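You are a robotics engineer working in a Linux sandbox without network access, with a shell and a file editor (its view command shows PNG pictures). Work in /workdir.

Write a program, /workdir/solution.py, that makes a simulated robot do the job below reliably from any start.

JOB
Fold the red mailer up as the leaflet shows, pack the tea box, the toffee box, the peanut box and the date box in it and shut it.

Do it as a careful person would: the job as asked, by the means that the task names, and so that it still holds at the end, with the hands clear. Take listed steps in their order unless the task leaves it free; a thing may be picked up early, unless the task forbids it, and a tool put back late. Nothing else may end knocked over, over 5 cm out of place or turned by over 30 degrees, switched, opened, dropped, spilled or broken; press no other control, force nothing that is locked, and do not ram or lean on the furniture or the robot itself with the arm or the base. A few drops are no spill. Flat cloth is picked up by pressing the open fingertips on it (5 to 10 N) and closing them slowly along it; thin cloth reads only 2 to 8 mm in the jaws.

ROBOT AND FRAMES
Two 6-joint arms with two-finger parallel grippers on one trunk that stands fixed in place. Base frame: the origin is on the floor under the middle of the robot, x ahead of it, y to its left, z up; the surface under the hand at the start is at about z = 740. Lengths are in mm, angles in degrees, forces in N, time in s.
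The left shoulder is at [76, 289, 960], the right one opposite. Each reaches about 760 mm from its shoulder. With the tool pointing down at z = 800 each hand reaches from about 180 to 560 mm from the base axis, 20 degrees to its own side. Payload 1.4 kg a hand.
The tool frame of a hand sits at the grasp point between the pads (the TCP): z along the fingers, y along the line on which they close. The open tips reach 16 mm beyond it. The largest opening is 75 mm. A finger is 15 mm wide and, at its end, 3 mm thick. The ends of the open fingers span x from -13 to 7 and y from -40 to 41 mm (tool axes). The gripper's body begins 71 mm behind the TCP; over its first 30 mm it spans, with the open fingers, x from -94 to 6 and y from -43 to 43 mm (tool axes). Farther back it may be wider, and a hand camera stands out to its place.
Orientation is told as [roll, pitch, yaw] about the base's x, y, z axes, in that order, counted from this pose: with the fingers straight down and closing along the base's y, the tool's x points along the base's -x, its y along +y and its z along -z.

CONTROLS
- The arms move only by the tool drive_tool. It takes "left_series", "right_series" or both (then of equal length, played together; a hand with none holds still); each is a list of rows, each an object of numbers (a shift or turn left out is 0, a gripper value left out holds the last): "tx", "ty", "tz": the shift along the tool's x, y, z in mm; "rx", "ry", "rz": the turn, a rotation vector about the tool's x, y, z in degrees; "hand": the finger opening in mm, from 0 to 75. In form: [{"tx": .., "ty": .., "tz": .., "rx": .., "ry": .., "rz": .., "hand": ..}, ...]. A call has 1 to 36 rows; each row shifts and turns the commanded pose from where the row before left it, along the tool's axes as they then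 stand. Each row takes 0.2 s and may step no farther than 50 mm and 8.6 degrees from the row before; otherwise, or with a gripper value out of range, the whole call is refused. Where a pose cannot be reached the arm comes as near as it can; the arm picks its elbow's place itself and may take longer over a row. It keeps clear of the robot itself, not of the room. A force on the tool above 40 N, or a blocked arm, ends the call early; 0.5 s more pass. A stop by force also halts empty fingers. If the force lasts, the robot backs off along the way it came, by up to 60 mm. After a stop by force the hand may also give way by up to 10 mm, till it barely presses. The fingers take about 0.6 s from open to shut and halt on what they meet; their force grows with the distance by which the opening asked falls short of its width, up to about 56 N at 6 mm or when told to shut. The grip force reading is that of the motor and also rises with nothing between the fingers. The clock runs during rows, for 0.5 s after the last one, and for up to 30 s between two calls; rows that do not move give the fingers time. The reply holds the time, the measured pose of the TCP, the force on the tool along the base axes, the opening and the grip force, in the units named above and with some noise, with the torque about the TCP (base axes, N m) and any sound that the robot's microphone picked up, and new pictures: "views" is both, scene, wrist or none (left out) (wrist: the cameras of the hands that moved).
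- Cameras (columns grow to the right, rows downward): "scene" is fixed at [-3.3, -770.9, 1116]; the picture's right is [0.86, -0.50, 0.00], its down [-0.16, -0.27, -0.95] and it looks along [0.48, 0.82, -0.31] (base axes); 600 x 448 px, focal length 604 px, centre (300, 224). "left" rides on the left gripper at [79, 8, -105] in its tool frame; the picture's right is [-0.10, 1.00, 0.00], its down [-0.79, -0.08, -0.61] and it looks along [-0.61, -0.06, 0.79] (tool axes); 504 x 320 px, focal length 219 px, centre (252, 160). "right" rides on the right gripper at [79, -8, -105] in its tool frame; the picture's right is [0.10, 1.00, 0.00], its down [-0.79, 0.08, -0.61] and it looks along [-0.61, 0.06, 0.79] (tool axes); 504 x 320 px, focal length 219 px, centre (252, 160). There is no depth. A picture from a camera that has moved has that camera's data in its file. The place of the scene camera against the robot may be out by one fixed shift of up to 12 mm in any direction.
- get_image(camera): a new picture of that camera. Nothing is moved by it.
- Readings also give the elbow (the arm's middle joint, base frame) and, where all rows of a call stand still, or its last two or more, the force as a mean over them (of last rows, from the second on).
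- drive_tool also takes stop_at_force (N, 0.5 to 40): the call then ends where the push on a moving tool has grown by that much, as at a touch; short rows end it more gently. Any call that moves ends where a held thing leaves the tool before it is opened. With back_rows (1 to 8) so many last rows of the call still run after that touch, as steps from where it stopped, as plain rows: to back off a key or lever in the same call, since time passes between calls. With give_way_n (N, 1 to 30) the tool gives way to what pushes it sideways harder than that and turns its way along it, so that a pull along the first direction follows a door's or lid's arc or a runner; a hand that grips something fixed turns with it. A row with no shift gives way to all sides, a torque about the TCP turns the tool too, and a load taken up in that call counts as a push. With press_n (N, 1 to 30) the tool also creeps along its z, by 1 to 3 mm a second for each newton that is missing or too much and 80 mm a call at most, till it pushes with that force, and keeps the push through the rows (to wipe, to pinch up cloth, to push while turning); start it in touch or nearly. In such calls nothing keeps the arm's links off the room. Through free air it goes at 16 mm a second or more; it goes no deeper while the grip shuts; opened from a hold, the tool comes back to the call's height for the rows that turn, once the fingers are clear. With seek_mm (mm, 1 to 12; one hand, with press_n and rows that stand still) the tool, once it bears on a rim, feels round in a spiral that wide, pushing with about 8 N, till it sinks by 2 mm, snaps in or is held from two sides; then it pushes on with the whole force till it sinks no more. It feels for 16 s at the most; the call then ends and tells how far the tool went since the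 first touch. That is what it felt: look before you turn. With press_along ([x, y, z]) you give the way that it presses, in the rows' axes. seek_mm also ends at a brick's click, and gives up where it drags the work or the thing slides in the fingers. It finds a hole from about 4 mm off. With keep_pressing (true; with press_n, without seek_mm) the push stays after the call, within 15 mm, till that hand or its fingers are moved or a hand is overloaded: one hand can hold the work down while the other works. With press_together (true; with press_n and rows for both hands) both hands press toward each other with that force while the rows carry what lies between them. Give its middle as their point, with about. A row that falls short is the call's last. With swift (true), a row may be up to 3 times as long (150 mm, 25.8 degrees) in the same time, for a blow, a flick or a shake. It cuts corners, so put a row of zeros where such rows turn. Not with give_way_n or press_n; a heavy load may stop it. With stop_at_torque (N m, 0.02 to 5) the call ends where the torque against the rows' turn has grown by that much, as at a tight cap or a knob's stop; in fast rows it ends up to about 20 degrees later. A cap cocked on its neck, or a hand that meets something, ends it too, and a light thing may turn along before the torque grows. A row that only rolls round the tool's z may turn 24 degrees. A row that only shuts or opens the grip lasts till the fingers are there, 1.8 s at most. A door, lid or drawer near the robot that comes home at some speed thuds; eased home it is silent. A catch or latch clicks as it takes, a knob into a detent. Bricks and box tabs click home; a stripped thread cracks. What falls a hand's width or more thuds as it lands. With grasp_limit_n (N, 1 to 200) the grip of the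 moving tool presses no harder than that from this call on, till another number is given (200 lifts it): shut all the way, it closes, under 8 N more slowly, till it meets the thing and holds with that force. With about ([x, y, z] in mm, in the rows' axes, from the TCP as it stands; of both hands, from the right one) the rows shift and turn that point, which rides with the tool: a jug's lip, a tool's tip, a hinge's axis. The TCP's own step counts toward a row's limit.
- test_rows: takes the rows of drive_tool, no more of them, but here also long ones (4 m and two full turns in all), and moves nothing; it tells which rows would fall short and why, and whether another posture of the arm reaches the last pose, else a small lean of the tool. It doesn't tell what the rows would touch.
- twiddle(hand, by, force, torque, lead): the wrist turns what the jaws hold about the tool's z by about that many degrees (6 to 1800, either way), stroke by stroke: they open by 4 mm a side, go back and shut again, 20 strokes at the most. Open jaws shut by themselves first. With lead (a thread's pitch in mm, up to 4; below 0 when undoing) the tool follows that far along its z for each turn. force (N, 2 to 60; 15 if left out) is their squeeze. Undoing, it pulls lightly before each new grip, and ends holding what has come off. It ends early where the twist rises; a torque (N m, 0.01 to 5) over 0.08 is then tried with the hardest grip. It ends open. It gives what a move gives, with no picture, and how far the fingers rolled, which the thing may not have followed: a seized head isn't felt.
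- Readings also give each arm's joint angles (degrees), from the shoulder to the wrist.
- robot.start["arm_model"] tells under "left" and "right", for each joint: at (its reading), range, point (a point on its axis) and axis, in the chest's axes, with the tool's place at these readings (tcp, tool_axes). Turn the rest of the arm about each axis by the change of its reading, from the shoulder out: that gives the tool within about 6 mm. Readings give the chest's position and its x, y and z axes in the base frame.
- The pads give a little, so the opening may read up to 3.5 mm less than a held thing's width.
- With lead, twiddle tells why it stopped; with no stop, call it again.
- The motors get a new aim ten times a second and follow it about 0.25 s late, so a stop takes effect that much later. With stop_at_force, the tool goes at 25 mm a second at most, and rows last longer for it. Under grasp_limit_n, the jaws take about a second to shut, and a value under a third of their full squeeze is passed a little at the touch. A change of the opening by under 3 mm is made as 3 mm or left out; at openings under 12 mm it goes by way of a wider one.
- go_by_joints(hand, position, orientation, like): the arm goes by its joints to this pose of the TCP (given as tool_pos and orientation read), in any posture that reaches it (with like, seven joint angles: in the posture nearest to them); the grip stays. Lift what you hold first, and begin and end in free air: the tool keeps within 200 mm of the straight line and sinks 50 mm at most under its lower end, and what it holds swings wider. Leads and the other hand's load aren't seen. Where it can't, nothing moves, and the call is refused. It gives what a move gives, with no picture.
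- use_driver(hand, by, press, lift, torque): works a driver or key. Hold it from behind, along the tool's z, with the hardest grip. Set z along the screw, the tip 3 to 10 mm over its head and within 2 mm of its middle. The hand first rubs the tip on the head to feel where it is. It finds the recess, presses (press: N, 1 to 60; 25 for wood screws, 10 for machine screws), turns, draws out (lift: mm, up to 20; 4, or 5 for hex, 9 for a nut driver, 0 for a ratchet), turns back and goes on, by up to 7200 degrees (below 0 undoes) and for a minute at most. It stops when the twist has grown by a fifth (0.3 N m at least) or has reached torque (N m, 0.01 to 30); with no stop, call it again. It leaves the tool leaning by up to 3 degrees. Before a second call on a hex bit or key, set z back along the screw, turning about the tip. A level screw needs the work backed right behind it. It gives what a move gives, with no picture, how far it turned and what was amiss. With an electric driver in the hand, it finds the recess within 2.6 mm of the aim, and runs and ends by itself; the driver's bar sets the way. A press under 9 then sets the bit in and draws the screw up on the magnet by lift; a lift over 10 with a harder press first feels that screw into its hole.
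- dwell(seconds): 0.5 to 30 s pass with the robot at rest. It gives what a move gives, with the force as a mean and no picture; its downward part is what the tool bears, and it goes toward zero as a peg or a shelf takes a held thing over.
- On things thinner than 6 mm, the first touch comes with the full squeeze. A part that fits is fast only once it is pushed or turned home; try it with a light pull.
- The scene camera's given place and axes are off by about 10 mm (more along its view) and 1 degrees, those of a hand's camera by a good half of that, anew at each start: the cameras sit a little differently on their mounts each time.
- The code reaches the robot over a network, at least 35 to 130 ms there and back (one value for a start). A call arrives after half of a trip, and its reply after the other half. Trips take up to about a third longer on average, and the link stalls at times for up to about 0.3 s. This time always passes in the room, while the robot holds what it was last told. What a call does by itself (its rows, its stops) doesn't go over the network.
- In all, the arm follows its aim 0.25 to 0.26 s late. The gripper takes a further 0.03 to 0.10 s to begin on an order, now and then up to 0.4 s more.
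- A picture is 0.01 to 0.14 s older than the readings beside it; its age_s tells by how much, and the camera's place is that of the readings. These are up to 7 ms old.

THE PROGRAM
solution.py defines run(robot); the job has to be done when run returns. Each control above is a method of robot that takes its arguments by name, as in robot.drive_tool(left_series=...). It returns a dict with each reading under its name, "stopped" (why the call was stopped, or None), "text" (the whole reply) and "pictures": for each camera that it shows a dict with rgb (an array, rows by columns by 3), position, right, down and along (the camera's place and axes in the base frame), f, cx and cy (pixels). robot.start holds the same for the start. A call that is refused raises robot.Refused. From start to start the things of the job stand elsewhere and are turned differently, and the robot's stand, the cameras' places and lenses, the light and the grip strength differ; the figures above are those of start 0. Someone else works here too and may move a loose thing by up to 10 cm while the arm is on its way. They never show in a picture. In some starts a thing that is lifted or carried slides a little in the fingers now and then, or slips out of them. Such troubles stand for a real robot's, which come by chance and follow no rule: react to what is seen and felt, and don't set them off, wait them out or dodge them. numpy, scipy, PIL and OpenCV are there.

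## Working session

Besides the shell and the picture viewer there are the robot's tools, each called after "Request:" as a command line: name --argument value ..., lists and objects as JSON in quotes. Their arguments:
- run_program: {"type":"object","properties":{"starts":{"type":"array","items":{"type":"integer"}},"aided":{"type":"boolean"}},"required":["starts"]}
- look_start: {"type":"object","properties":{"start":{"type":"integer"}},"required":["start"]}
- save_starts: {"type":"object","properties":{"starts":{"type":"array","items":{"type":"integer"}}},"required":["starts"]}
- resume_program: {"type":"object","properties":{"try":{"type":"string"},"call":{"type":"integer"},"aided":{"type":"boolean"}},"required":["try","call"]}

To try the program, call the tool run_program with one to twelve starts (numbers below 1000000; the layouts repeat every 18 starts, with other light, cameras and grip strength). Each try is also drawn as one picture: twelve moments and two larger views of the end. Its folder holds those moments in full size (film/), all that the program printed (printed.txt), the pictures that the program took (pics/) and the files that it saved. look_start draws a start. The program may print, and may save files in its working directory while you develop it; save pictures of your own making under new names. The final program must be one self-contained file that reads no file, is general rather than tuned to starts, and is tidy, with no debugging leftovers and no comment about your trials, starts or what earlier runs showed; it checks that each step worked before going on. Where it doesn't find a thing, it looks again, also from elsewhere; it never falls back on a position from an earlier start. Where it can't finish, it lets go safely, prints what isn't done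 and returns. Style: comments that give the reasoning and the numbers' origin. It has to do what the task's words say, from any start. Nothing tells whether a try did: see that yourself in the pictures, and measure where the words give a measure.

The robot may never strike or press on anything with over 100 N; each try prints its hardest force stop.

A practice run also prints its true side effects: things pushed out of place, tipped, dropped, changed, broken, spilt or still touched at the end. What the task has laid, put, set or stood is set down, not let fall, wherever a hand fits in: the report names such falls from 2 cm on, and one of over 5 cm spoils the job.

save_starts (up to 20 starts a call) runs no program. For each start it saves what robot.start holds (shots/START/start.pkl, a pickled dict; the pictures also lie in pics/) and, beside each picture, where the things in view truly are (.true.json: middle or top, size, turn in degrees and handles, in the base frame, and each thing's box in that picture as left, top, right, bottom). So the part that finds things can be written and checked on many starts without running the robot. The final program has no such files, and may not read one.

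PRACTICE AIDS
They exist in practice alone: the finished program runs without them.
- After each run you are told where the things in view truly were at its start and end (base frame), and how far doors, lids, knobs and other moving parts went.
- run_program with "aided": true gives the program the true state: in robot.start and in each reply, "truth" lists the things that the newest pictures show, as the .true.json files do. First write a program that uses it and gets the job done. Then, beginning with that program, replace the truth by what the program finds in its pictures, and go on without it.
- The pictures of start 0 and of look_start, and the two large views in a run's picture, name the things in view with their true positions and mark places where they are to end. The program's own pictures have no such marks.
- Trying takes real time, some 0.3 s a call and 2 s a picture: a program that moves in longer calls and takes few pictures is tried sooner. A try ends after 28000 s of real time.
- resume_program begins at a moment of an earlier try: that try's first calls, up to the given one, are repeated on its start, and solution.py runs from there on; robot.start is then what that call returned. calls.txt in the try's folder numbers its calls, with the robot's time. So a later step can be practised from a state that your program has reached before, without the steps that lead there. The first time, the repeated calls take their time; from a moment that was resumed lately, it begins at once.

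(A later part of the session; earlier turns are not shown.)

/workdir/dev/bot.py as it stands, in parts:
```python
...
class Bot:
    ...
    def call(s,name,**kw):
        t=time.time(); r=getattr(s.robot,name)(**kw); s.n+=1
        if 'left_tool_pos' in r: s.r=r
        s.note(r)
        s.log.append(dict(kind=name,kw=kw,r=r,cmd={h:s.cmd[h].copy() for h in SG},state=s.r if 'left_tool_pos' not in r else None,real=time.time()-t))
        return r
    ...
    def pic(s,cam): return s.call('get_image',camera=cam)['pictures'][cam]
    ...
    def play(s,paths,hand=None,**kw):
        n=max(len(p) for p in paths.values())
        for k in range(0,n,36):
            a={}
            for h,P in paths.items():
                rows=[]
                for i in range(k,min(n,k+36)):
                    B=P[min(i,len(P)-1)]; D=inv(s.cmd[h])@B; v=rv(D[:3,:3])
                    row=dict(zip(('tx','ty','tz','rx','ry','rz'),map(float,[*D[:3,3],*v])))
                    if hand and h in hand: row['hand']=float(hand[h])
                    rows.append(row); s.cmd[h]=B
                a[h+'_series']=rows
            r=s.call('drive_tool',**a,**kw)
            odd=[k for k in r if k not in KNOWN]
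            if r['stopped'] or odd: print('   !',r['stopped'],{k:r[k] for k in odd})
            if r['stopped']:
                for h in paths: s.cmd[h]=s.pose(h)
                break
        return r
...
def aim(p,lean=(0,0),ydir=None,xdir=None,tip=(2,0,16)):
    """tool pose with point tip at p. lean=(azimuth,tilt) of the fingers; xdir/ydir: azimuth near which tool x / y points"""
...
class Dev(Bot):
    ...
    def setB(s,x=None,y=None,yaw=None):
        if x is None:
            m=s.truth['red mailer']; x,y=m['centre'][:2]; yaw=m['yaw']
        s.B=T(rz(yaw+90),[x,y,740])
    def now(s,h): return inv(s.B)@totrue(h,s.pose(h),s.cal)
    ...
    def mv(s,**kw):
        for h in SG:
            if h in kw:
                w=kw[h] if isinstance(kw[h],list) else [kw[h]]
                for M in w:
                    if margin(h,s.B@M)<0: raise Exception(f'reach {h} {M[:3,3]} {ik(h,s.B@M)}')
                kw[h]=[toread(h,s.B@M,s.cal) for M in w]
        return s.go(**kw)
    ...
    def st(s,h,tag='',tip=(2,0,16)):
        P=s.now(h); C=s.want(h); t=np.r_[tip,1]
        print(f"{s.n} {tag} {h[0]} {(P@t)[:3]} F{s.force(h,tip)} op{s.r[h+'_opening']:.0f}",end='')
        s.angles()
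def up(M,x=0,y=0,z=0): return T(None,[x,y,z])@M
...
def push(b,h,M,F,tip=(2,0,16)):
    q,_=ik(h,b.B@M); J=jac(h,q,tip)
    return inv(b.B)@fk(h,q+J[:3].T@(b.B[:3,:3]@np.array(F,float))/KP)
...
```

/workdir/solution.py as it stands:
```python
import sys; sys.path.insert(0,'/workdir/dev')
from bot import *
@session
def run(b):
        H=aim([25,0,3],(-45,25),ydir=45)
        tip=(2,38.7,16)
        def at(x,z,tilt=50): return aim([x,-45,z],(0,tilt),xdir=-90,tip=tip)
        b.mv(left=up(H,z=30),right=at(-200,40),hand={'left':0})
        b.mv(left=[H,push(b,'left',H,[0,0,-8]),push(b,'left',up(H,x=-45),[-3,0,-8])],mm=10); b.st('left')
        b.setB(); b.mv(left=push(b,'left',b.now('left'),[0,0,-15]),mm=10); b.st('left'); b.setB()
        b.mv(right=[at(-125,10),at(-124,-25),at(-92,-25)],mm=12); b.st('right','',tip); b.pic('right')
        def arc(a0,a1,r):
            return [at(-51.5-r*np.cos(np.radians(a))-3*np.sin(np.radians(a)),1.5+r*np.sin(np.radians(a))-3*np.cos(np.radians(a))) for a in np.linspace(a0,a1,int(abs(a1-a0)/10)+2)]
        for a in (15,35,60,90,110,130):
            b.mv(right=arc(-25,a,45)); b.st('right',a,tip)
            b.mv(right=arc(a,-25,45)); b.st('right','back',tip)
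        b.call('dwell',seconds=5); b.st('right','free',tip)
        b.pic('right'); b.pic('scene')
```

```bash
cd /workdir; python3 - <<'E'
s=open('dev/bot.py').read()
s=s.replace("            if r['stopped']:\n","            if any('out of reach' in k for k in odd): raise Exception('out of reach')\n            if r['stopped']:\n")
s=s.replace("            m=s.truth['red mailer']; x,y","            if 'red mailer' not in s.truth: return\n            m=s.truth['red mailer']; x,y")
open('dev/bot.py','w').write(s)
s=open('solution.py').read()
s=s.replace("aim([x,-45,z],(0,tilt),xdir=-90,tip=tip)","aim([x,-55,z],(15,tilt),xdir=-80,tip=tip)").replace("tilt=50","tilt=45").replace("right=at(-200,40)","right=at(-150,40)")
s=s.replace("H=aim([25,0,3]","H=aim([30,10,3]")
open('solution.py','w').write(s)
E
./dry
```

```text
dry time 51.2
```

Request:
run_program --starts '[17]' --aided true

```text
start 17: the program ran to its end; ended at 10 s after 4 calls; force stops 0; side effects: favour is still touched; picture: runs/011_start17/film.png
truly, at the start (base frame, mm): red mailer middle [432.0, 25.0, 741.0], turned -90.0 degrees; tea box middle [442.0, 459.0, 749.0], turned -10.0 degrees; red mailer inside top [436.0, 25.0, 743.0], turned -90.0 degrees; toffee box middle [561.0, 333.0, 749.0], turned 17.0 degrees; peanut box middle [483.0, -364.0, 749.0], turned -113.0 degrees; date box middle [665.0, -302.0, 749.0], turned 169.0 degrees; red mailer left front ear middle [352.0, 137.0, 741.0], turned to -0.0 degrees (shut 90.0, open 0.0); red mailer front wall middle [351.0, 25.0, 741.0], turned to 0.0 degrees (shut 90.0, open 0.0); red mailer left outer wall middle [433.0, 149.0, 741.0], turned to -0.0 degrees (shut 90.0, open 0.0); red mailer left wall top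 middle [433.0, 182.0, 741.0], turned to -0.0 degrees (shut 90.0, open 0.0); red mailer left inner wall middle [433.0, 215.0, 741.0], turned to -0.0 degrees (shut 90.0, open 0.0); red mailer left back ear middle [513.0, 137.0, 741.0], turned to 0.0 degrees (shut 90.0, open 0.0); red mailer right front ear middle [351.0, -88.0, 741.0], turned to -0.0 degrees (shut 90.0, open 0.0); red mailer back wall middle [514.0, 24.0, 741.0], turned to -0.0 degrees (shut 90.0, open 0.0); red mailer right outer wall middle [432.0, -99.0, 741.0], turned to -0.0 degrees (shut 90.0, open 0.0); red mailer left lid wing middle [595.0, 128.0, 741.0], turned to 0.0 degrees (shut 90.0, open 0.0)
truly, at the end (base frame, mm): red mailer middle [402.0, 24.0, 741.0], turned -90.0 degrees; tea box middle [442.0, 459.0, 749.0], turned -10.0 degrees; red mailer inside top [406.0, 24.0, 743.0], turned -90.0 degrees; toffee box middle [561.0, 333.0, 749.0], turned 17.0 degrees; peanut box middle [483.0, -364.0, 749.0], turned -113.0 degrees; date box middle [665.0, -302.0, 749.0], turned 169.0 degrees; red mailer front wall middle [320.0, 24.0, 742.0], turned to 0.0 degrees (shut 90.0, open 0.0); red mailer right front ear middle [321.0, -88.0, 742.0], turned to 0.0 degrees (shut 90.0, open 0.0); red mailer back wall middle [484.0, 25.0, 742.0], turned to 0.0 degrees (shut 90.0, open 0.0); red mailer left outer wall middle [401.0, 148.0, 742.0], turned to 0.0 degrees (shut 90.0, open 0.0); red mailer left back ear middle [482.0, 137.0, 742.0], turned to 0.0 degrees (shut 90.0, open 0.0); red mailer right outer wall middle [402.0, -100.0, 742.0], turned to 0.0 degrees (shut 90.0, open 0.0); red mailer left front ear middle [321.0, 137.0, 742.0], turned to 0.0 degrees (shut 90.0, open 0.0); red mailer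 left wall top middle [401.0, 182.0, 742.0], turned to 0.0 degrees (shut 90.0, open 0.0); red mailer right back ear middle [483.0, -88.0, 742.0], turned to 0.0 degrees (shut 90.0, open 0.0); red mailer lid middle [564.0, 25.0, 742.0], turned to -0.0 degrees (shut 90.0, open 0.0)
truly, parts that move: red mailer left front ear turns from 90 (shut) to 0 (open) degrees: -0 at the start, -0 to -0 on the way, 0 at the end; red mailer front wall turns from 90 (shut) to 0 (open) degrees: 0 at the start, 0 to 0 on the way, 0 at the end; red mailer left outer wall turns from 90 (shut) to 0 (open) degrees: -0 at the start, -0 to -0 on the way, 0 at the end; red mailer left wall top turns from 90 (shut) to 0 (open) degrees: -0 at the start, -0 to -0 on the way, 0 at the end; red mailer left inner wall turns from 90 (shut) to 0 (open) degrees: -0 at the start, -0 to -0 on the way, -0 at the end; red mailer left back ear turns from 90 (shut) to 0 (open) degrees: 0 at the start, 0 to 0 on the way, 0 at the end; red mailer right front ear turns from 90 (shut) to 0 (open) degrees: -0 at the start, -0 to -0 on the way, 0 at the end; red mailer back wall turns from 90 (shut) to 0 (open) degrees: -0 at the start, -0 to -0 on the way, 0 at the end
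```

```bash
cd /workdir; ./o
```

```text
2  l [-12.4  11.5   3. ] F[-3.6 -0.3 -7.6] op0  [402, 24, 741] -90.0 0 
3  l [18.1 14.1  1.2] F[ -0.7  -0.2 -14.1] op0  [402, 24, 741] -90.0 0 
   ! None {'right hand out of reach, approached as far as the arm can': "row 6 (row 6: the arm would meet the robot's body; short by 11.0 mm and 0.0 degrees)"}
Traceback (most recent call last):
  File "/workdir/dev/bot.py", line 121, in run
    try: fn(b)
         ~~^^^
  File "solution.py", line 11, in run
    b.mv(right=[at(-125,10),at(-124,-25),at(-92,-25)],mm=12); b.st('right','',tip); b.pic('right')
    ~~~~^^^^^^^^^^^^^^^^^^^^^^^^^^^^^^^^^^^^^^^^^^^^^^^^^^^^
  File "/workdir/dev/bot.py", line 107, in mv
    return s.go(**kw)
           ~~~~^^^^^^
  File "/workdir/dev/bot.py", line 65, in go
    return s.play(P,hand,**kw)
           ~~~~~~^^^^^^^^^^^^^
  File "/workdir/dev/bot.py", line 52, in play
    if any('out of reach' in k for k in odd): raise Exception('out of reach')
                                              ^^^^^^^^^^^^^^^^^^^^^^^^^^^^^^^
Exception: out of reach
```

```bash
cd /workdir; cat > solution.py <<'E'
import sys; sys.path.insert(0,'/workdir/dev')
from bot import *
@session
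def run(b):
        H=aim([30,10,3],(-45,25),ydir=45)
        tip=(2,37.5,16); pad=(2,37.5,-2)
        def at(x,z,tilt=30,tip=tip): return aim([x,-55,z],(0,tilt),xdir=-90,tip=tip)
        b.mv(left=up(H,z=30),right=at(-150,40),hand={'left':0})
        b.mv(left=[H,push(b,'left',H,[0,0,-8]),push(b,'left',up(H,x=-45),[-3,0,-8])],mm=10); b.st('left')
        b.setB(); b.mv(left=push(b,'left',b.now('left'),[0,0,-15]),mm=10); b.st('left'); b.setB()
        def pt(a):
            r=60 if a<=60 else 42
            return at(-51.5-r*np.cos(np.radians(a))-1.5*np.sin(np.radians(a)),1.5+r*np.sin(np.radians(a))-1.5*np.cos(np.radians(a)),tip=pad if a<=60 else tip)
        b.mv(right=[at(-125,10),at(-124,-25),pt(-8)],mm=12); b.st('right','',tip); b.pic('right')
        def arc(a0,a1): return [pt(a) for a in np.linspace(a0,a1,int(abs(a1-a0)/10)+2)]
        for a in (15,35,60,90,110,130):
            b.mv(right=arc(-8,a)); b.st('right',a,tip)
            b.mv(right=arc(a,-8)); b.st('right','back',tip)
        b.call('dwell',seconds=5); b.st('right','free',tip)
        b.pic('right'); b.pic('scene')
E
./dry
```

```text
dry time 45.800000000000004
```

Request:
run_program --starts '[17]' --aided true

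```text
start 17: the program ran to its end; ended at 14 s after 8 calls; force stops 0; side effects: favour is still touched; favour front is still touched; picture: runs/012_start17/film.png
truly, at the start (base frame, mm): red mailer middle [432.0, 25.0, 741.0], turned -90.0 degrees; tea box middle [442.0, 459.0, 749.0], turned -10.0 degrees; red mailer inside top [436.0, 25.0, 743.0], turned -90.0 degrees; toffee box middle [561.0, 333.0, 749.0], turned 17.0 degrees; peanut box middle [483.0, -364.0, 749.0], turned -113.0 degrees; date box middle [665.0, -302.0, 749.0], turned 169.0 degrees; red mailer left front ear middle [352.0, 137.0, 741.0], turned to -0.0 degrees (shut 90.0, open 0.0); red mailer front wall middle [351.0, 25.0, 741.0], turned to 0.0 degrees (shut 90.0, open 0.0); red mailer left outer wall middle [433.0, 149.0, 741.0], turned to -0.0 degrees (shut 90.0, open 0.0); red mailer left wall top middle [433.0, 182.0, 741.0], turned to -0.0 degrees (shut 90.0, open 0.0); red mailer left inner wall middle [433.0, 215.0, 741.0], turned to -0.0 degrees (shut 90.0, open 0.0); red mailer left back ear middle [513.0, 137.0, 741.0], turned to 0.0 degrees (shut 90.0, open 0.0); red mailer right front ear middle [351.0, -88.0, 741.0], turned to -0.0 degrees (shut 90.0, open 0.0); red mailer back wall middle [514.0, 24.0, 741.0], turned to -0.0 degrees (shut 90.0, open 0.0); red mailer right outer wall middle [432.0, -99.0, 741.0], turned to -0.0 degrees (shut 90.0, open 0.0); red mailer left lid wing middle [595.0, 128.0, 741.0], turned to 0.0 degrees (shut 90.0, open 0.0)
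truly, at the end (base frame, mm): red mailer middle [401.0, 25.0, 741.0], turned -90.0 degrees; tea box middle [442.0, 459.0, 749.0], turned -10.0 degrees; red mailer inside top [405.0, 25.0, 743.0], turned -90.0 degrees; toffee box middle [561.0, 333.0, 749.0], turned 17.0 degrees; peanut box middle [483.0, -364.0, 749.0], turned -113.0 degrees; date box middle [665.0, -302.0, 749.0], turned 169.0 degrees; red mailer right front ear middle [320.0, -88.0, 745.0], turned to 0.0 degrees (shut 90.0, open 0.0); red mailer front wall middle [319.0, 25.0, 745.0], turned to 7.0 degrees (shut 90.0, open 0.0); red mailer back wall middle [483.0, 25.0, 741.0], turned to 0.0 degrees (shut 90.0, open 0.0); red mailer right outer wall middle [401.0, -99.0, 742.0], turned to 0.0 degrees (shut 90.0, open 0.0); red mailer left outer wall middle [401.0, 149.0, 742.0], turned to 0.0 degrees (shut 90.0, open 0.0); red mailer left back ear middle [481.0, 137.0, 742.0], turned to 0.0 degrees (shut 90.0, open 0.0); red mailer right wall top middle [401.0, -133.0, 742.0], turned to -0.0 degrees (shut 90.0, open 0.0); red mailer left front ear middle [320.0, 137.0, 745.0], turned to 0.0 degrees (shut 90.0, open 0.0); red mailer left wall top middle [401.0, 183.0, 742.0], turned to 0.0 degrees (shut 90.0, open 0.0); red mailer right back ear middle [481.0, -88.0, 742.0], turned to 0.0 degrees (shut 90.0, open 0.0)
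truly, parts that move: red mailer left front ear turns from 90 (shut) to 0 (open) degrees: -0 at the start, -0 to -0 on the way, 0 at the end; red mailer front wall turns from 90 (shut) to 0 (open) degrees: 0 at the start, 0 to 7 on the way, 7 at the end; red mailer left outer wall turns from 90 (shut) to 0 (open) degrees: -0 at the start, -0 to -0 on the way, 0 at the end; red mailer left wall top turns from 90 (shut) to 0 (open) degrees: -0 at the start, -0 to -0 on the way, 0 at the end; red mailer left inner wall turns from 90 (shut) to 0 (open) degrees: -0 at the start, -0 to -0 on the way, -0 at the end; red mailer left back ear turns from 90 (shut) to 0 (open) degrees: 0 at the start, 0 to 0 on the way, 0 at the end; red mailer right front ear turns from 90 (shut) to 0 (open) degrees: -0 at the start, -0 to -0 on the way, 0 at the end; red mailer back wall turns from 90 (shut) to 0 (open) degrees: -0 at the start, -0 to -0 on the way, 0 at the end
```

```bash
cd /workdir; ./o
```

```text
2  l [-13.2  11.1   3. ] F[-3.4 -0.2 -7.8] op0  [401, 25, 741] -90.0 0 
3  l [18.8 12.4  1.9] F[ -0.7  -0.2 -14.2] op0  [401, 25, 741] -90.0 0 
4  r [-102.5  -56.2  -22.7] F[ 0.5  0.2 -1.2] op75  [401, 25, 741] -90.0 0 
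6 15 r [-106.4  -58.4   -7.2] F[-0.   0.1  2.1] op75  [401, 25, 741] -90.0 0 FW=5
7 back r [-104.1  -54.4  -23. ] F[ 0.9 -0.1 -1.1] op75  [401, 25, 741] -90.0 0 
   ! None {'right hand out of reach, approached as far as the arm can': 'row 6 (row 6: the arm would meet the other arm; short by 9.0 mm and 0.0 degrees)'}
Traceback (most recent call last):
  File "/workdir/dev/bot.py", line 121, in run
    try: fn(b)
         ~~^^^
  File "solution.py", line 17, in run
    b.mv(right=arc(-8,a)); b.st('right',a,tip)
    ~~~~^^^^^^^^^^^^^^^^^
  File "/workdir/dev/bot.py", line 107, in mv
    return s.go(**kw)
           ~~~~^^^^^^
  File "/workdir/dev/bot.py", line 65, in go
    return s.play(P,hand,**kw)
           ~~~~~~^^^^^^^^^^^^^
  File "/workdir/dev/bot.py", line 52, in play
    if any('out of reach' in k for k in odd): raise Exception('out of reach')
                                              ^^^^^^^^^^^^^^^^^^^^^^^^^^^^^^^
Exception: out of reach
```

```bash
cd /workdir; sed -i 's/H=aim(\[30,10,3\],(-45,25),ydir=45)/H=aim([30,70,3],(-70,35),ydir=20)/; s/aim(\[x,-55,z\]/aim([x,-65,z]/' solution.py; ./dry
```

```text
dry time 46.00000000000001
```

Request:
run_program --starts '[17]' --aided true

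```text
start 17: the program ran to its end; ended at 45 s after 20 calls; force stops 0; side effects: favour is still touched; favour front is still touched; picture: runs/013_start17/film.png
truly, at the start (base frame, mm): red mailer middle [432.0, 25.0, 741.0], turned -90.0 degrees; tea box middle [442.0, 459.0, 749.0], turned -10.0 degrees; red mailer inside top [436.0, 25.0, 743.0], turned -90.0 degrees; toffee box middle [561.0, 333.0, 749.0], turned 17.0 degrees; peanut box middle [483.0, -364.0, 749.0], turned -113.0 degrees; date box middle [665.0, -302.0, 749.0], turned 169.0 degrees; red mailer left front ear middle [352.0, 137.0, 741.0], turned to -0.0 degrees (shut 90.0, open 0.0); red mailer front wall middle [351.0, 25.0, 741.0], turned to 0.0 degrees (shut 90.0, open 0.0); red mailer left outer wall middle [433.0, 149.0, 741.0], turned to -0.0 degrees (shut 90.0, open 0.0); red mailer left wall top middle [433.0, 182.0, 741.0], turned to -0.0 degrees (shut 90.0, open 0.0); red mailer left inner wall middle [433.0, 215.0, 741.0], turned to -0.0 degrees (shut 90.0, open 0.0); red mailer left back ear middle [513.0, 137.0, 741.0], turned to 0.0 degrees (shut 90.0, open 0.0); red mailer right front ear middle [351.0, -88.0, 741.0], turned to -0.0 degrees (shut 90.0, open 0.0); red mailer back wall middle [514.0, 24.0, 741.0], turned to -0.0 degrees (shut 90.0, open 0.0); red mailer right outer wall middle [432.0, -99.0, 741.0], turned to -0.0 degrees (shut 90.0, open 0.0); red mailer left lid wing middle [595.0, 128.0, 741.0], turned to 0.0 degrees (shut 90.0, open 0.0)
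truly, at the end (base frame, mm): red mailer middle [410.0, 22.0, 743.0], turned -82.0 degrees; tea box middle [442.0, 459.0, 749.0], turned -10.0 degrees; red mailer inside top [414.0, 22.0, 745.0], turned -82.0 degrees; toffee box middle [561.0, 333.0, 749.0], turned 17.0 degrees; peanut box middle [483.0, -364.0, 749.0], turned -113.0 degrees; date box middle [665.0, -302.0, 749.0], turned 169.0 degrees; red mailer left outer wall middle [393.0, 145.0, 744.0], turned to 0.8 degrees (shut 90.0, open 0.0); red mailer right front ear middle [345.0, -100.0, 743.0], turned to 0.9 degrees (shut 90.0, open 0.0); red mailer front wall middle [329.0, 11.0, 742.0], turned to -8.2 degrees (shut 90.0, open 0.0); red mailer left back ear middle [475.0, 144.0, 742.0], turned to 1.4 degrees (shut 90.0, open 0.0); red mailer left wall top middle [389.0, 178.0, 744.0], turned to 0.0 degrees (shut 90.0, open 0.0); red mailer back wall middle [491.0, 33.0, 742.0], turned to 2.0 degrees (shut 90.0, open 0.0); red mailer left front ear middle [315.0, 123.0, 742.0], turned to 0.8 degrees (shut 90.0, open 0.0); red mailer right outer wall middle [427.0, -101.0, 744.0], turned to 0.2 degrees (shut 90.0, open 0.0); red mailer left inner wall middle [385.0, 211.0, 744.0], turned to 0.0 degrees (shut 90.0, open 0.0); red mailer right wall top middle [431.0, -135.0, 744.0], turned to -0.1 degrees (shut 90.0, open 0.0)
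truly, parts that move: red mailer left front ear turns from 90 (shut) to 0 (open) degrees: -0 at the start, -0 to 0.8 on the way, 0.8 at the end; red mailer front wall turns from 90 (shut) to 0 (open) degrees: 0 at the start, -8.2 to 7.3 on the way, -8.2 at the end; red mailer left outer wall turns from 90 (shut) to 0 (open) degrees: -0 at the start, -0 to 0.9 on the way, 0.8 at the end; red mailer left wall top turns from 90 (shut) to 0 (open) degrees: -0 at the start, -0 to -0 on the way, 0 at the end; red mailer left inner wall turns from 90 (shut) to 0 (open) degrees: -0 at the start, -0 to -0 on the way, 0 at the end; red mailer left back ear turns from 90 (shut) to 0 (open) degrees: 0 at the start, 0 to 1.4 on the way, 1.4 at the end; red mailer right front ear turns from 90 (shut) to 0 (open) degrees: -0 at the start, -0 to 0.9 on the way, 0.9 at the end; red mailer back wall turns from 90 (shut) to 0 (open) degrees: -0 at the start, -0 to 2 on the way, 2 at the end
```

```bash
cd /workdir; ./o 24
```

```text
2  l [-12.7  71.9   2.6] F[-3.4 -0.3 -8.1] op0  [405, 24, 741] -86.0 0 
3  l [20.5 74.3  1.3] F[ -0.6  -0.4 -14.2] op0  [404, 24, 741] -86.0 0 
4  r [-102.4  -65.9  -22.4] F[ 0.6  0.2 -1.7] op75  [404, 24, 741] -86.0 0 
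6 15 r [-106.4  -69.6   -6.6] F[-0.2  0.3  2.2] op75  [404, 24, 742] -86.0 0 FW=4
7 back r [-104.3  -64.7  -23.2] F[ 1.1 -0.1 -1.6] op75  [404, 24, 741] -86.0 0 
8 35 r [-104.8  -72.9    7.9] F[0.3 0.4 4.1] op75  [407, 23, 743] -84.0 1 FW=7
9 back r [-102.2  -64.5  -22.1] F[ 0.6 -0.1 -0.6] op75  [407, 23, 741] -84.0 0 
10 60 r [-78.2 -65.4  30.4] F[-0.2 -0.2  2.4] op75  [410, 22, 741] -82.0 0 LBE=1
11 back r [-98.3 -65.2   0.3] F[  6.6   0.8 -16.4] op75  [410, 22, 743] -82.0 2 BW=2 FW=-6 LBE=1
12 90 r [-53.2 -64.8  45.9] F[ 0.5  0.  -1.2] op75  [410, 22, 741] -82.0 0 LBE=1
13 back r [-99.2 -65.6  -0.4] F[  6.3   0.8 -15.2] op75  [410, 22, 743] -82.0 2 BW=2 FW=-8 LBE=1
14 110 r [-38.4 -64.2  42.6] F[ 0.4 -0.  -1. ] op75  [410, 22, 741] -82.0 0 LBE=1
15 back r [-99.1 -64.9  -0.2] F[  6.5   0.8 -16. ] op75  [410, 22, 743] -82.0 2 BW=2 FW=-7 LBE=1
16 130 r [-27.5 -66.3  35.9] F[ 0.7  0.2 -1.1] op75  [410, 22, 741] -82.0 0 LBE=1
17 back r [-98.5 -65.7  -0.1] F[  6.2   0.9 -15.2] op75  [410, 22, 743] -82.0 2 BW=2 FW=-8 LBE=1
18 free r [-98.5 -65.8  -0.1] F[  6.1   0.9 -15.2] op75  [410, 22, 743] -82.0 2 BW=2 FW=-8 LBE=1
```

```bash
cd /workdir && ls -la . dev tmp runs && cat dev/kin.py && cat dev/bot.py
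```

```text
.:
total 48
drwxr-xr-x  8 agent agent 4096 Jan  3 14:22 .
drwxr-xr-x 22 root  root  4096 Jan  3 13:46 ..
drwxr-xr-x  3 agent agent 4096 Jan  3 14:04 dev
-rwxr-xr-x  1 agent agent 1511 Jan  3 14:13 dry
-rwxr-xr-x  1 agent agent   90 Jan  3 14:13 o
-rwxr-xr-x  1 agent agent  143 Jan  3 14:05 p
drwxr-xr-x  2 agent agent 4096 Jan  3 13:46 pics
drwxr-xr-x 14 agent agent 4096 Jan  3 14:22 runs
drwxr-xr-x 20 agent agent 4096 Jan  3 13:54 shots
-rw-r--r--  1 agent agent 1173 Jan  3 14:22 solution.py
drwxr-xr-x  3 agent agent 4096 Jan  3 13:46 start0
drwxr-xr-x  2 agent agent 4096 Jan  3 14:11 tmp

dev:
total 28
drwxr-xr-x 3 agent agent 4096 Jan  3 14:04 .
drwxr-xr-x 8 agent agent 4096 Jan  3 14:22 ..
drwxr-xr-x 2 agent agent 4096 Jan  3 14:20 __pycache__
-rw-r--r-- 1 agent agent 6588 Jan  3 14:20 bot.py
-rw-r--r-- 1 agent agent 2736 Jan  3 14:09 kin.py
-rw-r--r-- 1 agent agent 1088 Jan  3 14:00 mont.py

runs:
total 56
drwxr-xr-x 14 agent agent 4096 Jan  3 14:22 .
drwxr-xr-x  8 agent agent 4096 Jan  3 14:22 ..
drwxr-xr-x  4 agent agent 4096 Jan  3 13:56 002_start17
drwxr-xr-x  4 agent agent 4096 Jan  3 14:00 003_start17
drwxr-xr-x  4 agent agent 4096 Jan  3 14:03 004_start17
drwxr-xr-x  4 agent agent 4096 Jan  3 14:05 005_start17
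drwxr-xr-x  4 agent agent 4096 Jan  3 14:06 006_start17
drwxr-xr-x  4 agent agent 4096 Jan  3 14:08 007_start17
drwxr-xr-x  4 agent agent 4096 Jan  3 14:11 008_start17
drwxr-xr-x  4 agent agent 4096 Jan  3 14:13 009_start17
drwxr-xr-x  4 agent agent 4096 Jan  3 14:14 010_start17
drwxr-xr-x  4 agent agent 4096 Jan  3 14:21 011_start17
drwxr-xr-x  4 agent agent 4096 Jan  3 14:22 012_start17
drwxr-xr-x  4 agent agent 4096 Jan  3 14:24 013_start17

tmp:
total 12900
drwxr-xr-x 2 agent agent    4096 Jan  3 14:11 .
drwxr-xr-x 8 agent agent    4096 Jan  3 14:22 ..
-rw-r--r-- 1 agent agent   12958 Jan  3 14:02 al.pkl
-rw-r--r-- 1 agent agent    1302 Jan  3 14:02 fit.py
-rw-r--r-- 1 agent agent    1138 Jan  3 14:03 gr.py
-rw-r--r-- 1 agent agent     414 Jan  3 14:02 half.py
-rw-r--r-- 1 agent agent 1376215 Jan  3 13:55 leaf.png
-rw-r--r-- 1 agent agent     443 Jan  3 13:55 leaf.py
-rw-r--r-- 1 agent agent 1809232 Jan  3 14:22 log.pkl
-rw-r--r-- 1 agent agent  957272 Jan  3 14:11 m.png
-rw-r--r-- 1 agent agent 2174277 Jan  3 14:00 m2.png
-rw-r--r-- 1 agent agent    1036 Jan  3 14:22 out.txt
-rw-r--r-- 1 agent agent    1524 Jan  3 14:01 piv.py
-rw-r--r-- 1 agent agent     560 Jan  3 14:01 poses.npy
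-rw-r--r-- 1 agent agent     916 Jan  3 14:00 rect.py
-rw-r--r-- 1 agent agent    4110 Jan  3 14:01 rect2.py
-rw-r--r-- 1 agent agent 3363641 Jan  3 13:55 scenes0.png
-rw-r--r-- 1 agent agent 3442940 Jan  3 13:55 scenes1.png
-rw-r--r-- 1 agent agent     466 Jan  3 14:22 state.pkl
-rw-r--r-- 1 agent agent     848 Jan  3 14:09 stiff.py
-rw-r--r-- 1 agent agent     647 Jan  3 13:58 t1.py
import numpy as np
from scipy.spatial.transform import Rotation as Rot
R0 = np.diag([-1.0, 1.0, -1.0])
def rx(a):
    a=np.radians(a); c,s=np.cos(a),np.sin(a); return np.array([[1,0,0],[0,c,-s],[0,s,c]])
def ry(a):
    a=np.radians(a); c,s=np.cos(a),np.sin(a); return np.array([[c,0,s],[0,1,0],[-s,0,c]])
def rz(a):
    a=np.radians(a); c,s=np.cos(a),np.sin(a); return np.array([[c,-s,0],[s,c,0],[0,0,1]])
def T(R=None,p=None):
    M=np.eye(4)
    if R is not None: M[:3,:3]=R
    if p is not None: M[:3,3]=p
    return M
def inv(M):
    return T(M[:3,:3].T, -M[:3,:3].T@M[:3,3])
def rpy2R(o): return rz(o[2])@ry(o[1])@rx(o[0])@R0
def R2rpy(R): return Rot.from_matrix(R@R0.T).as_euler('xyz',degrees=True)
def rv(R): return Rot.from_matrix(R).as_rotvec(degrees=True)
def Rv(v): return Rot.from_rotvec(v,degrees=True).as_matrix()
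def unit(v):
    v=np.asarray(v,float); return v/np.linalg.norm(v)
SG={'left':1,'right':-1}
LIM=np.array([[-148,173],[-88,118],[2,175],[-88,88],[2,178],[-118,118]],float)
L1,L2,A2,L3,L4,OFF=264.0,252.24,13.76,74.0,166.3,44.0
def chain(side,q):
    """frames after each joint"""
    s=SG[side]
    F=[]
    M=T(rz(-s*q[0]),[60,300*s,960]); F.append(M)
    M=M@T(ry(q[1]),[20,0,0]); F.append(M)
    M=M@T(ry(q[2]),[0,0,L1]); F.append(M)
    M=M@T(ry(q[3]),[-60,0,245]); F.append(M)
    M=M@T(rx(-s*(q[4]-90)),[0,0,L3]); F.append(M)
    M=M@T(rz(-s*q[5])); F.append(M)
    M=M@T(None,[OFF,0,L4]); F.append(M)
    return F
def fk(side,q): return chain(side,q)[-1]
def ik(side,M):
    s=SG[side]; R=M[:3,:3]
    W=M[:3,3]-L4*R[:,2]-OFF*R[:,0]-[60,300*s,960]
    az=np.degrees(np.arctan2(W[1],W[0]))
    Rl=rz(-az)@R; z=Rl[:,2]
    a=np.degrees(np.arcsin(np.clip(-z[1],-1,1)))
    tot=np.degrees(np.arctan2(z[0],z[2]))%360
    E=(ry(tot)@rx(a)).T@Rl
    q6=-s*np.degrees(np.arctan2(E[1,0],E[0,0]))
    r=np.hypot(W[0],W[1])-20-L3*np.sin(np.radians(tot)); h=W[2]-L3*np.cos(np.radians(tot))
    d=np.hypot(r,h)
    c=(d*d-L1*L1-L2*L2)/(2*L1*L2)
    over=max(0,d-L1-L2)
    e=np.arccos(np.clip(c,-1,1))
    q2=np.degrees(np.arctan2(r,h)-np.arctan2(L2*np.sin(e),L1+L2*np.cos(e)))
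    q3=np.degrees(e)+A2
    q=np.array([-s*az,q2,q3,tot-q2-q3,90-s*a,q6])
    return q,over
def margin(side,M):
    q,over=ik(side,M)
    m=np.minimum(q-LIM[:,0],LIM[:,1]-q)
    m[2]=min(m[2],q[2]-A2-15)
    return m.min()-over
def q6(r,side):
    q=r[side+'_joint angles']; return np.array(q[:2]+q[3:],float)
def pose(r,side): return T(rpy2R(r[side+'_orientation']),r[side+'_tool_pos'])
def jac(side,q,tip=(0,0,0)):
    F=chain(side,q); s=SG[side]; p=(F[-1]@np.r_[tip,1])[:3]
    ax=[-s*F[0][:3,2],F[1][:3,1],F[2][:3,1],F[3][:3,1],-s*F[4][:3,0],-s*F[5][:3,2]]
    return np.array([np.r_[np.cross(a,p-f[:3,3]),a] for a,f in zip(ax,F)]).T
import pickle, time, os
import numpy as np
from kin import *
np.set_printoptions(precision=1,suppress=True,linewidth=170)
def tool(p, az=0, tilt=0, spin=0):
    """fingers point down, leaned by tilt toward azimuth az; spin about the fingers (0: body away/up)"""
    return T(rz(az)@ry(-tilt)@R0@rz(spin), p)
def lerp(A,B,t):
    return T(A[:3,:3]@Rv(t*rv(A[:3,:3].T@B[:3,:3])), A[:3,3]+t*(B[:3,3]-A[:3,3]))
class Bot:
    def __init__(s,robot,state=None):
        s.robot=robot; s.r=robot.start; s.log=[dict(kind='start',r=robot.start)]
        s.cmd={h:pose(s.r,h) for h in SG}
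        s.truth={}
        s.n=0
        if state:
            st=pickle.load(open(state,'rb')); s.cmd=st['cmd']
    def save(s):
        pickle.dump(s.log,open('log.pkl','wb'))
        pickle.dump(dict(cmd=s.cmd),open('state.pkl','wb'))
    def note(s,r):
        for t in r.get('truth') or []: s.truth[t['name'].replace('red mailer ','')]=t
    def call(s,name,**kw):
        t=time.time(); r=getattr(s.robot,name)(**kw); s.n+=1
        if 'left_tool_pos' in r: s.r=r
        s.note(r)
        s.log.append(dict(kind=name,kw=kw,r=r,cmd={h:s.cmd[h].copy() for h in SG},state=s.r if 'left_tool_pos' not in r else None,real=time.time()-t))
        return r
    def pose(s,h): return pose(s.r,h)
    def pic(s,cam): return s.call('get_image',camera=cam)['pictures'][cam]
    def steps(s,h,way,mm=40,deg=8):
        out=[];A=s.cmd[h]
        for B in way:
            n=int(np.ceil(max(np.linalg.norm(B[:3,3]-A[:3,3])/mm,np.linalg.norm(rv(A[:3,:3].T@B[:3,:3]))/deg,1e-6)))
            out+=[lerp(A,B,(i+1)/n) for i in range(n)]; A=B
        return out
    def play(s,paths,hand=None,**kw):
        n=max(len(p) for p in paths.values())
        for k in range(0,n,36):
            a={}
            for h,P in paths.items():
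                rows=[]
                for i in range(k,min(n,k+36)):
                    B=P[min(i,len(P)-1)]; D=inv(s.cmd[h])@B; v=rv(D[:3,:3])
                    row=dict(zip(('tx','ty','tz','rx','ry','rz'),map(float,[*D[:3,3],*v])))
                    if hand and h in hand: row['hand']=float(hand[h])
                    rows.append(row); s.cmd[h]=B
                a[h+'_series']=rows
            r=s.call('drive_tool',**a,**kw)
            odd=[k for k in r if k not in KNOWN]
            if r['stopped'] or odd: print('   !',r['stopped'],{k:r[k] for k in odd})
            if any('out of reach' in k for k in odd): raise Exception('out of reach')
            if r['stopped']:
                for h in paths: s.cmd[h]=s.pose(h)
                break
        return r
    def go(s,mm=40,deg=8,hand=None,**kw):
        P={}
        for h in SG:
            if h in kw:
                w=kw.pop(h); w=w if isinstance(w,list) else [w]
                P[h]=s.steps(h,w,mm,deg)
                m=min(margin(h,M) for M in P[h])
                if m<0: print('   ! margin',h,round(m,1))
        return s.play(P,hand,**kw)
    def grip(s,h,w,**kw): return s.play({h:[s.cmd[h]]},{h:w},**kw)
    def show(s,h,tag=''):
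        P=s.pose(h); C=s.cmd[h]
        print(f"{s.n} t={s.r['clock']} {tag} {h} p={P[:3,3]} dp={P[:3,3]-C[:3,3]} dr={rv(P[:3,:3]@C[:3,:3].T)} F={s.r[h+'_wrist_force']} open={s.r[h+'_opening']} gf={s.r[h+'_grip_force']}")
    def angles(s,*keys):
        tr={t['name'].replace('red mailer ',''):t for t in s.r.get('truth') or []}
        s.truth.update(tr)
        m=s.truth.get('red mailer',{})
        print(' ',[int(v) for v in m.get('centre',[])],m.get('yaw'),m.get('tilt'),' '.join(f"{''.join(w[0] for w in k.split()).upper() if k!='lid' else 'LID'}={t['now']:.0f}" for k,t in sorted(tr.items()) if 'now' in t and (abs(t['now'])>0.9 or k in keys)))
KNOWN={'arm_model','stopped','text','clock','chest position','chest axes','truth','pictures'}|{h+'_'+k for h in SG for k in ['tool_pos','orientation','wrist_force','mean force','torque','opening','grip_force','joint angles','elbow']}|{h+" joints allow a turn about the tool's z of" for h in SG}
CAL17={'left':np.array([1.0,0.0,0.3,-0.9,2.27,1.03]),'right':np.array([0.97,1.3,-1.7,1.1,2.57,-3.05])}
def toread(h,M,cal):
    q,_=ik(h,M); return fk(h,q-cal[h])
def totrue(h,M,cal):
    q,_=ik(h,M); return fk(h,q+cal[h])
def aim(p,lean=(0,0),ydir=None,xdir=None,tip=(2,0,16)):
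    """tool pose with point tip at p. lean=(azimuth,tilt) of the fingers; xdir/ydir: azimuth near which tool x / y points"""
    z=rz(lean[0])@ry(-lean[1])@[0,0,-1.]
    if xdir is not None:
        x=rz(xdir)@[1.,0,0]; x=unit(x-z*(x@z)); y=np.cross(z,x)
    else:
        y=rz(ydir)@[1.,0,0]; y=unit(y-z*(y@z)); x=np.cross(y,z)
    R=np.array([x,y,z]).T
    return T(R,np.asarray(p,float)-R@np.asarray(tip,float))
class Dev(Bot):
    """works in a mailer frame laid like the base frame: x toward the lid, y left, z=0 table"""
    cal=CAL17
    def setB(s,x=None,y=None,yaw=None):
        if x is None:
            if 'red mailer' not in s.truth: return
            m=s.truth['red mailer']; x,y=m['centre'][:2]; yaw=m['yaw']
        s.B=T(rz(yaw+90),[x,y,740])
    def now(s,h): return inv(s.B)@totrue(h,s.pose(h),s.cal)
    def want(s,h): return inv(s.B)@totrue(h,s.cmd[h],s.cal)
    def mv(s,**kw):
        for h in SG:
            if h in kw:
                w=kw[h] if isinstance(kw[h],list) else [kw[h]]
                for M in w:
                    if margin(h,s.B@M)<0: raise Exception(f'reach {h} {M[:3,3]} {ik(h,s.B@M)}')
                kw[h]=[toread(h,s.B@M,s.cal) for M in w]
        return s.go(**kw)
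    def force(s,h,tip=(2,0,16)):
        q=ik(h,s.pose(h))[0]; tau=(ik(h,s.cmd[h])[0]-q)*KP; W=1/np.array([.5,1,.7,.2,.1,.1])
        return s.B[:3,:3].T@np.linalg.lstsq(jac(h,q,tip)[:3].T*W[:,None],tau*W,rcond=None)[0]
    def st(s,h,tag='',tip=(2,0,16)):
        P=s.now(h); C=s.want(h); t=np.r_[tip,1]
        print(f"{s.n} {tag} {h[0]} {(P@t)[:3]} F{s.force(h,tip)} op{s.r[h+'_opening']:.0f}",end='')
        s.angles()
def up(M,x=0,y=0,z=0): return T(None,[x,y,z])@M
def session(fn,state=None,cls=None):
    def run(robot):
        import sys,traceback
        old=sys.stdout; sys.stdout=open('out.txt','w',buffering=1)
        b=(cls or Dev)(robot,state); b.note(robot.start); b.setB(432.26,24.56,-90.17)
        try: fn(b)
        except Exception: traceback.print_exc(file=sys.stdout)
        finally: b.save(); sys.stdout=old
    return run
KP=np.array([80,80,80,10,10,10.])*1000/57.3
def push(b,h,M,F,tip=(2,0,16)):
    q,_=ik(h,b.B@M); J=jac(h,q,tip)
    return inv(b.B)@fk(h,q+J[:3].T@(b.B[:3,:3]@np.array(F,float))/KP)
def last(k=1): 
    import glob; return sorted(glob.glob('/workdir/runs/*'))[-1-k]+'/state.pkl'
```

```bash
cd /workdir && cat solution.py && cat dry o p && ls start0 start0/pics shots/17 shots/17/pics
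```

```text
import sys; sys.path.insert(0,'/workdir/dev')
from bot import *
@session
def run(b):
        H=aim([30,70,3],(-70,35),ydir=20)
        tip=(2,37.5,16); pad=(2,37.5,-2)
        def at(x,z,tilt=30,tip=tip): return aim([x,-65,z],(0,tilt),xdir=-90,tip=tip)
        b.mv(left=up(H,z=30),right=at(-150,40),hand={'left':0})
        b.mv(left=[H,push(b,'left',H,[0,0,-8]),push(b,'left',up(H,x=-45),[-3,0,-8])],mm=10); b.st('left')
        b.setB(); b.mv(left=push(b,'left',b.now('left'),[0,0,-15]),mm=10); b.st('left'); b.setB()
        def pt(a):
            r=60 if a<=60 else 42
            return at(-51.5-r*np.cos(np.radians(a))-1.5*np.sin(np.radians(a)),1.5+r*np.sin(np.radians(a))-1.5*np.cos(np.radians(a)),tip=pad if a<=60 else tip)
        b.mv(right=[at(-125,10),at(-124,-25),pt(-8)],mm=12); b.st('right','',tip); b.pic('right')
        def arc(a0,a1): return [pt(a) for a in np.linspace(a0,a1,int(abs(a1-a0)/10)+2)]
        for a in (15,35,60,90,110,130):
            b.mv(right=arc(-8,a)); b.st('right',a,tip)
            b.mv(right=arc(a,-8)); b.st('right','back',tip)
        b.call('dwell',seconds=5); b.st('right','free',tip)
        b.pic('right'); b.pic('scene')
#!/usr/bin/env python3
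import sys,os,pickle; sys.path.insert(0,'/workdir/dev'); sys.path.insert(0,'/workdir')
from bot import *
class Fake:
    Refused=Exception
    def __init__(s,st):
        s.start=st; s.r=dict(st); s.r['pictures']={}; s.M={h:pose(st,h) for h in SG}; s.t=0
    def drive_tool(s,**kw):
        for h in SG:
            for row in kw.get(h+'_series',[]):
                v=[row.get(k,0) for k in ('tx','ty','tz','rx','ry','rz')]
                s.M[h]=s.M[h]@T(Rv(v[3:]),v[:3])
                if 'hand' in row: s.r[h+'_opening']=row['hand']
            s.r[h+'_tool_pos']=list(s.M[h][:3,3]); s.r[h+'_orientation']=list(R2rpy(s.M[h][:3,:3]))
        s.t+=.6+.2*max(len(kw.get(h+'_series',[])) for h in SG); s.r['clock']=round(s.t,1)
        return dict(s.r)
    def dwell(s,seconds): s.t+=seconds; return dict(s.r)
    def get_image(s,camera): return dict(pictures={camera:s.start['pictures'][camera]},stopped=None)
import solution
os.chdir('/workdir/tmp')
st=pickle.load(open('/workdir/shots/17/start.pkl','rb'))
if len(sys.argv)>1:
    import glob
    st2=[e['r'] for e in pickle.load(open(glob.glob(f'/workdir/runs/{sys.argv[1]}*')[0]+'/log.pkl','rb')) if 'left_tool_pos' in e['r']][-1]; st={**st,**{k:v for k,v in st2.items() if k!='pictures'}}
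f=Fake(st); solution.run(f)
L=open('out.txt').read().splitlines()
bad=[l for l in L if '!' in l or 'Exception' in l or 'Error' in l or 'solution.py' in l or l.startswith('#')]
print('\n'.join(l[:200] for l in bad[:12])); print('dry time',f.t)
#!/bin/bash
cat $(ls -d /workdir/runs/* | tail -1)/out.txt | cut -c1-220 | head -${1:-70}
#!/bin/bash
cd /workdir; D=$(ls -d /workdir/runs/* | tail -1); python3 dev/mont.py $(ls $D/pics/*.png | grep -v 000_ | tail -${1:-6}) "${@:2}"
shots/17:
pics
start.pkl

shots/17/pics:
000_left.json
000_left.png
000_left.true.json
000_right.json
000_right.png
000_right.true.json
000_scene.json
000_scene.png
000_scene.true.json

start0:
pics

start0/pics:
000_left.json
000_left.png
000_right.json
000_right.png
000_scene.json
000_scene.png
```

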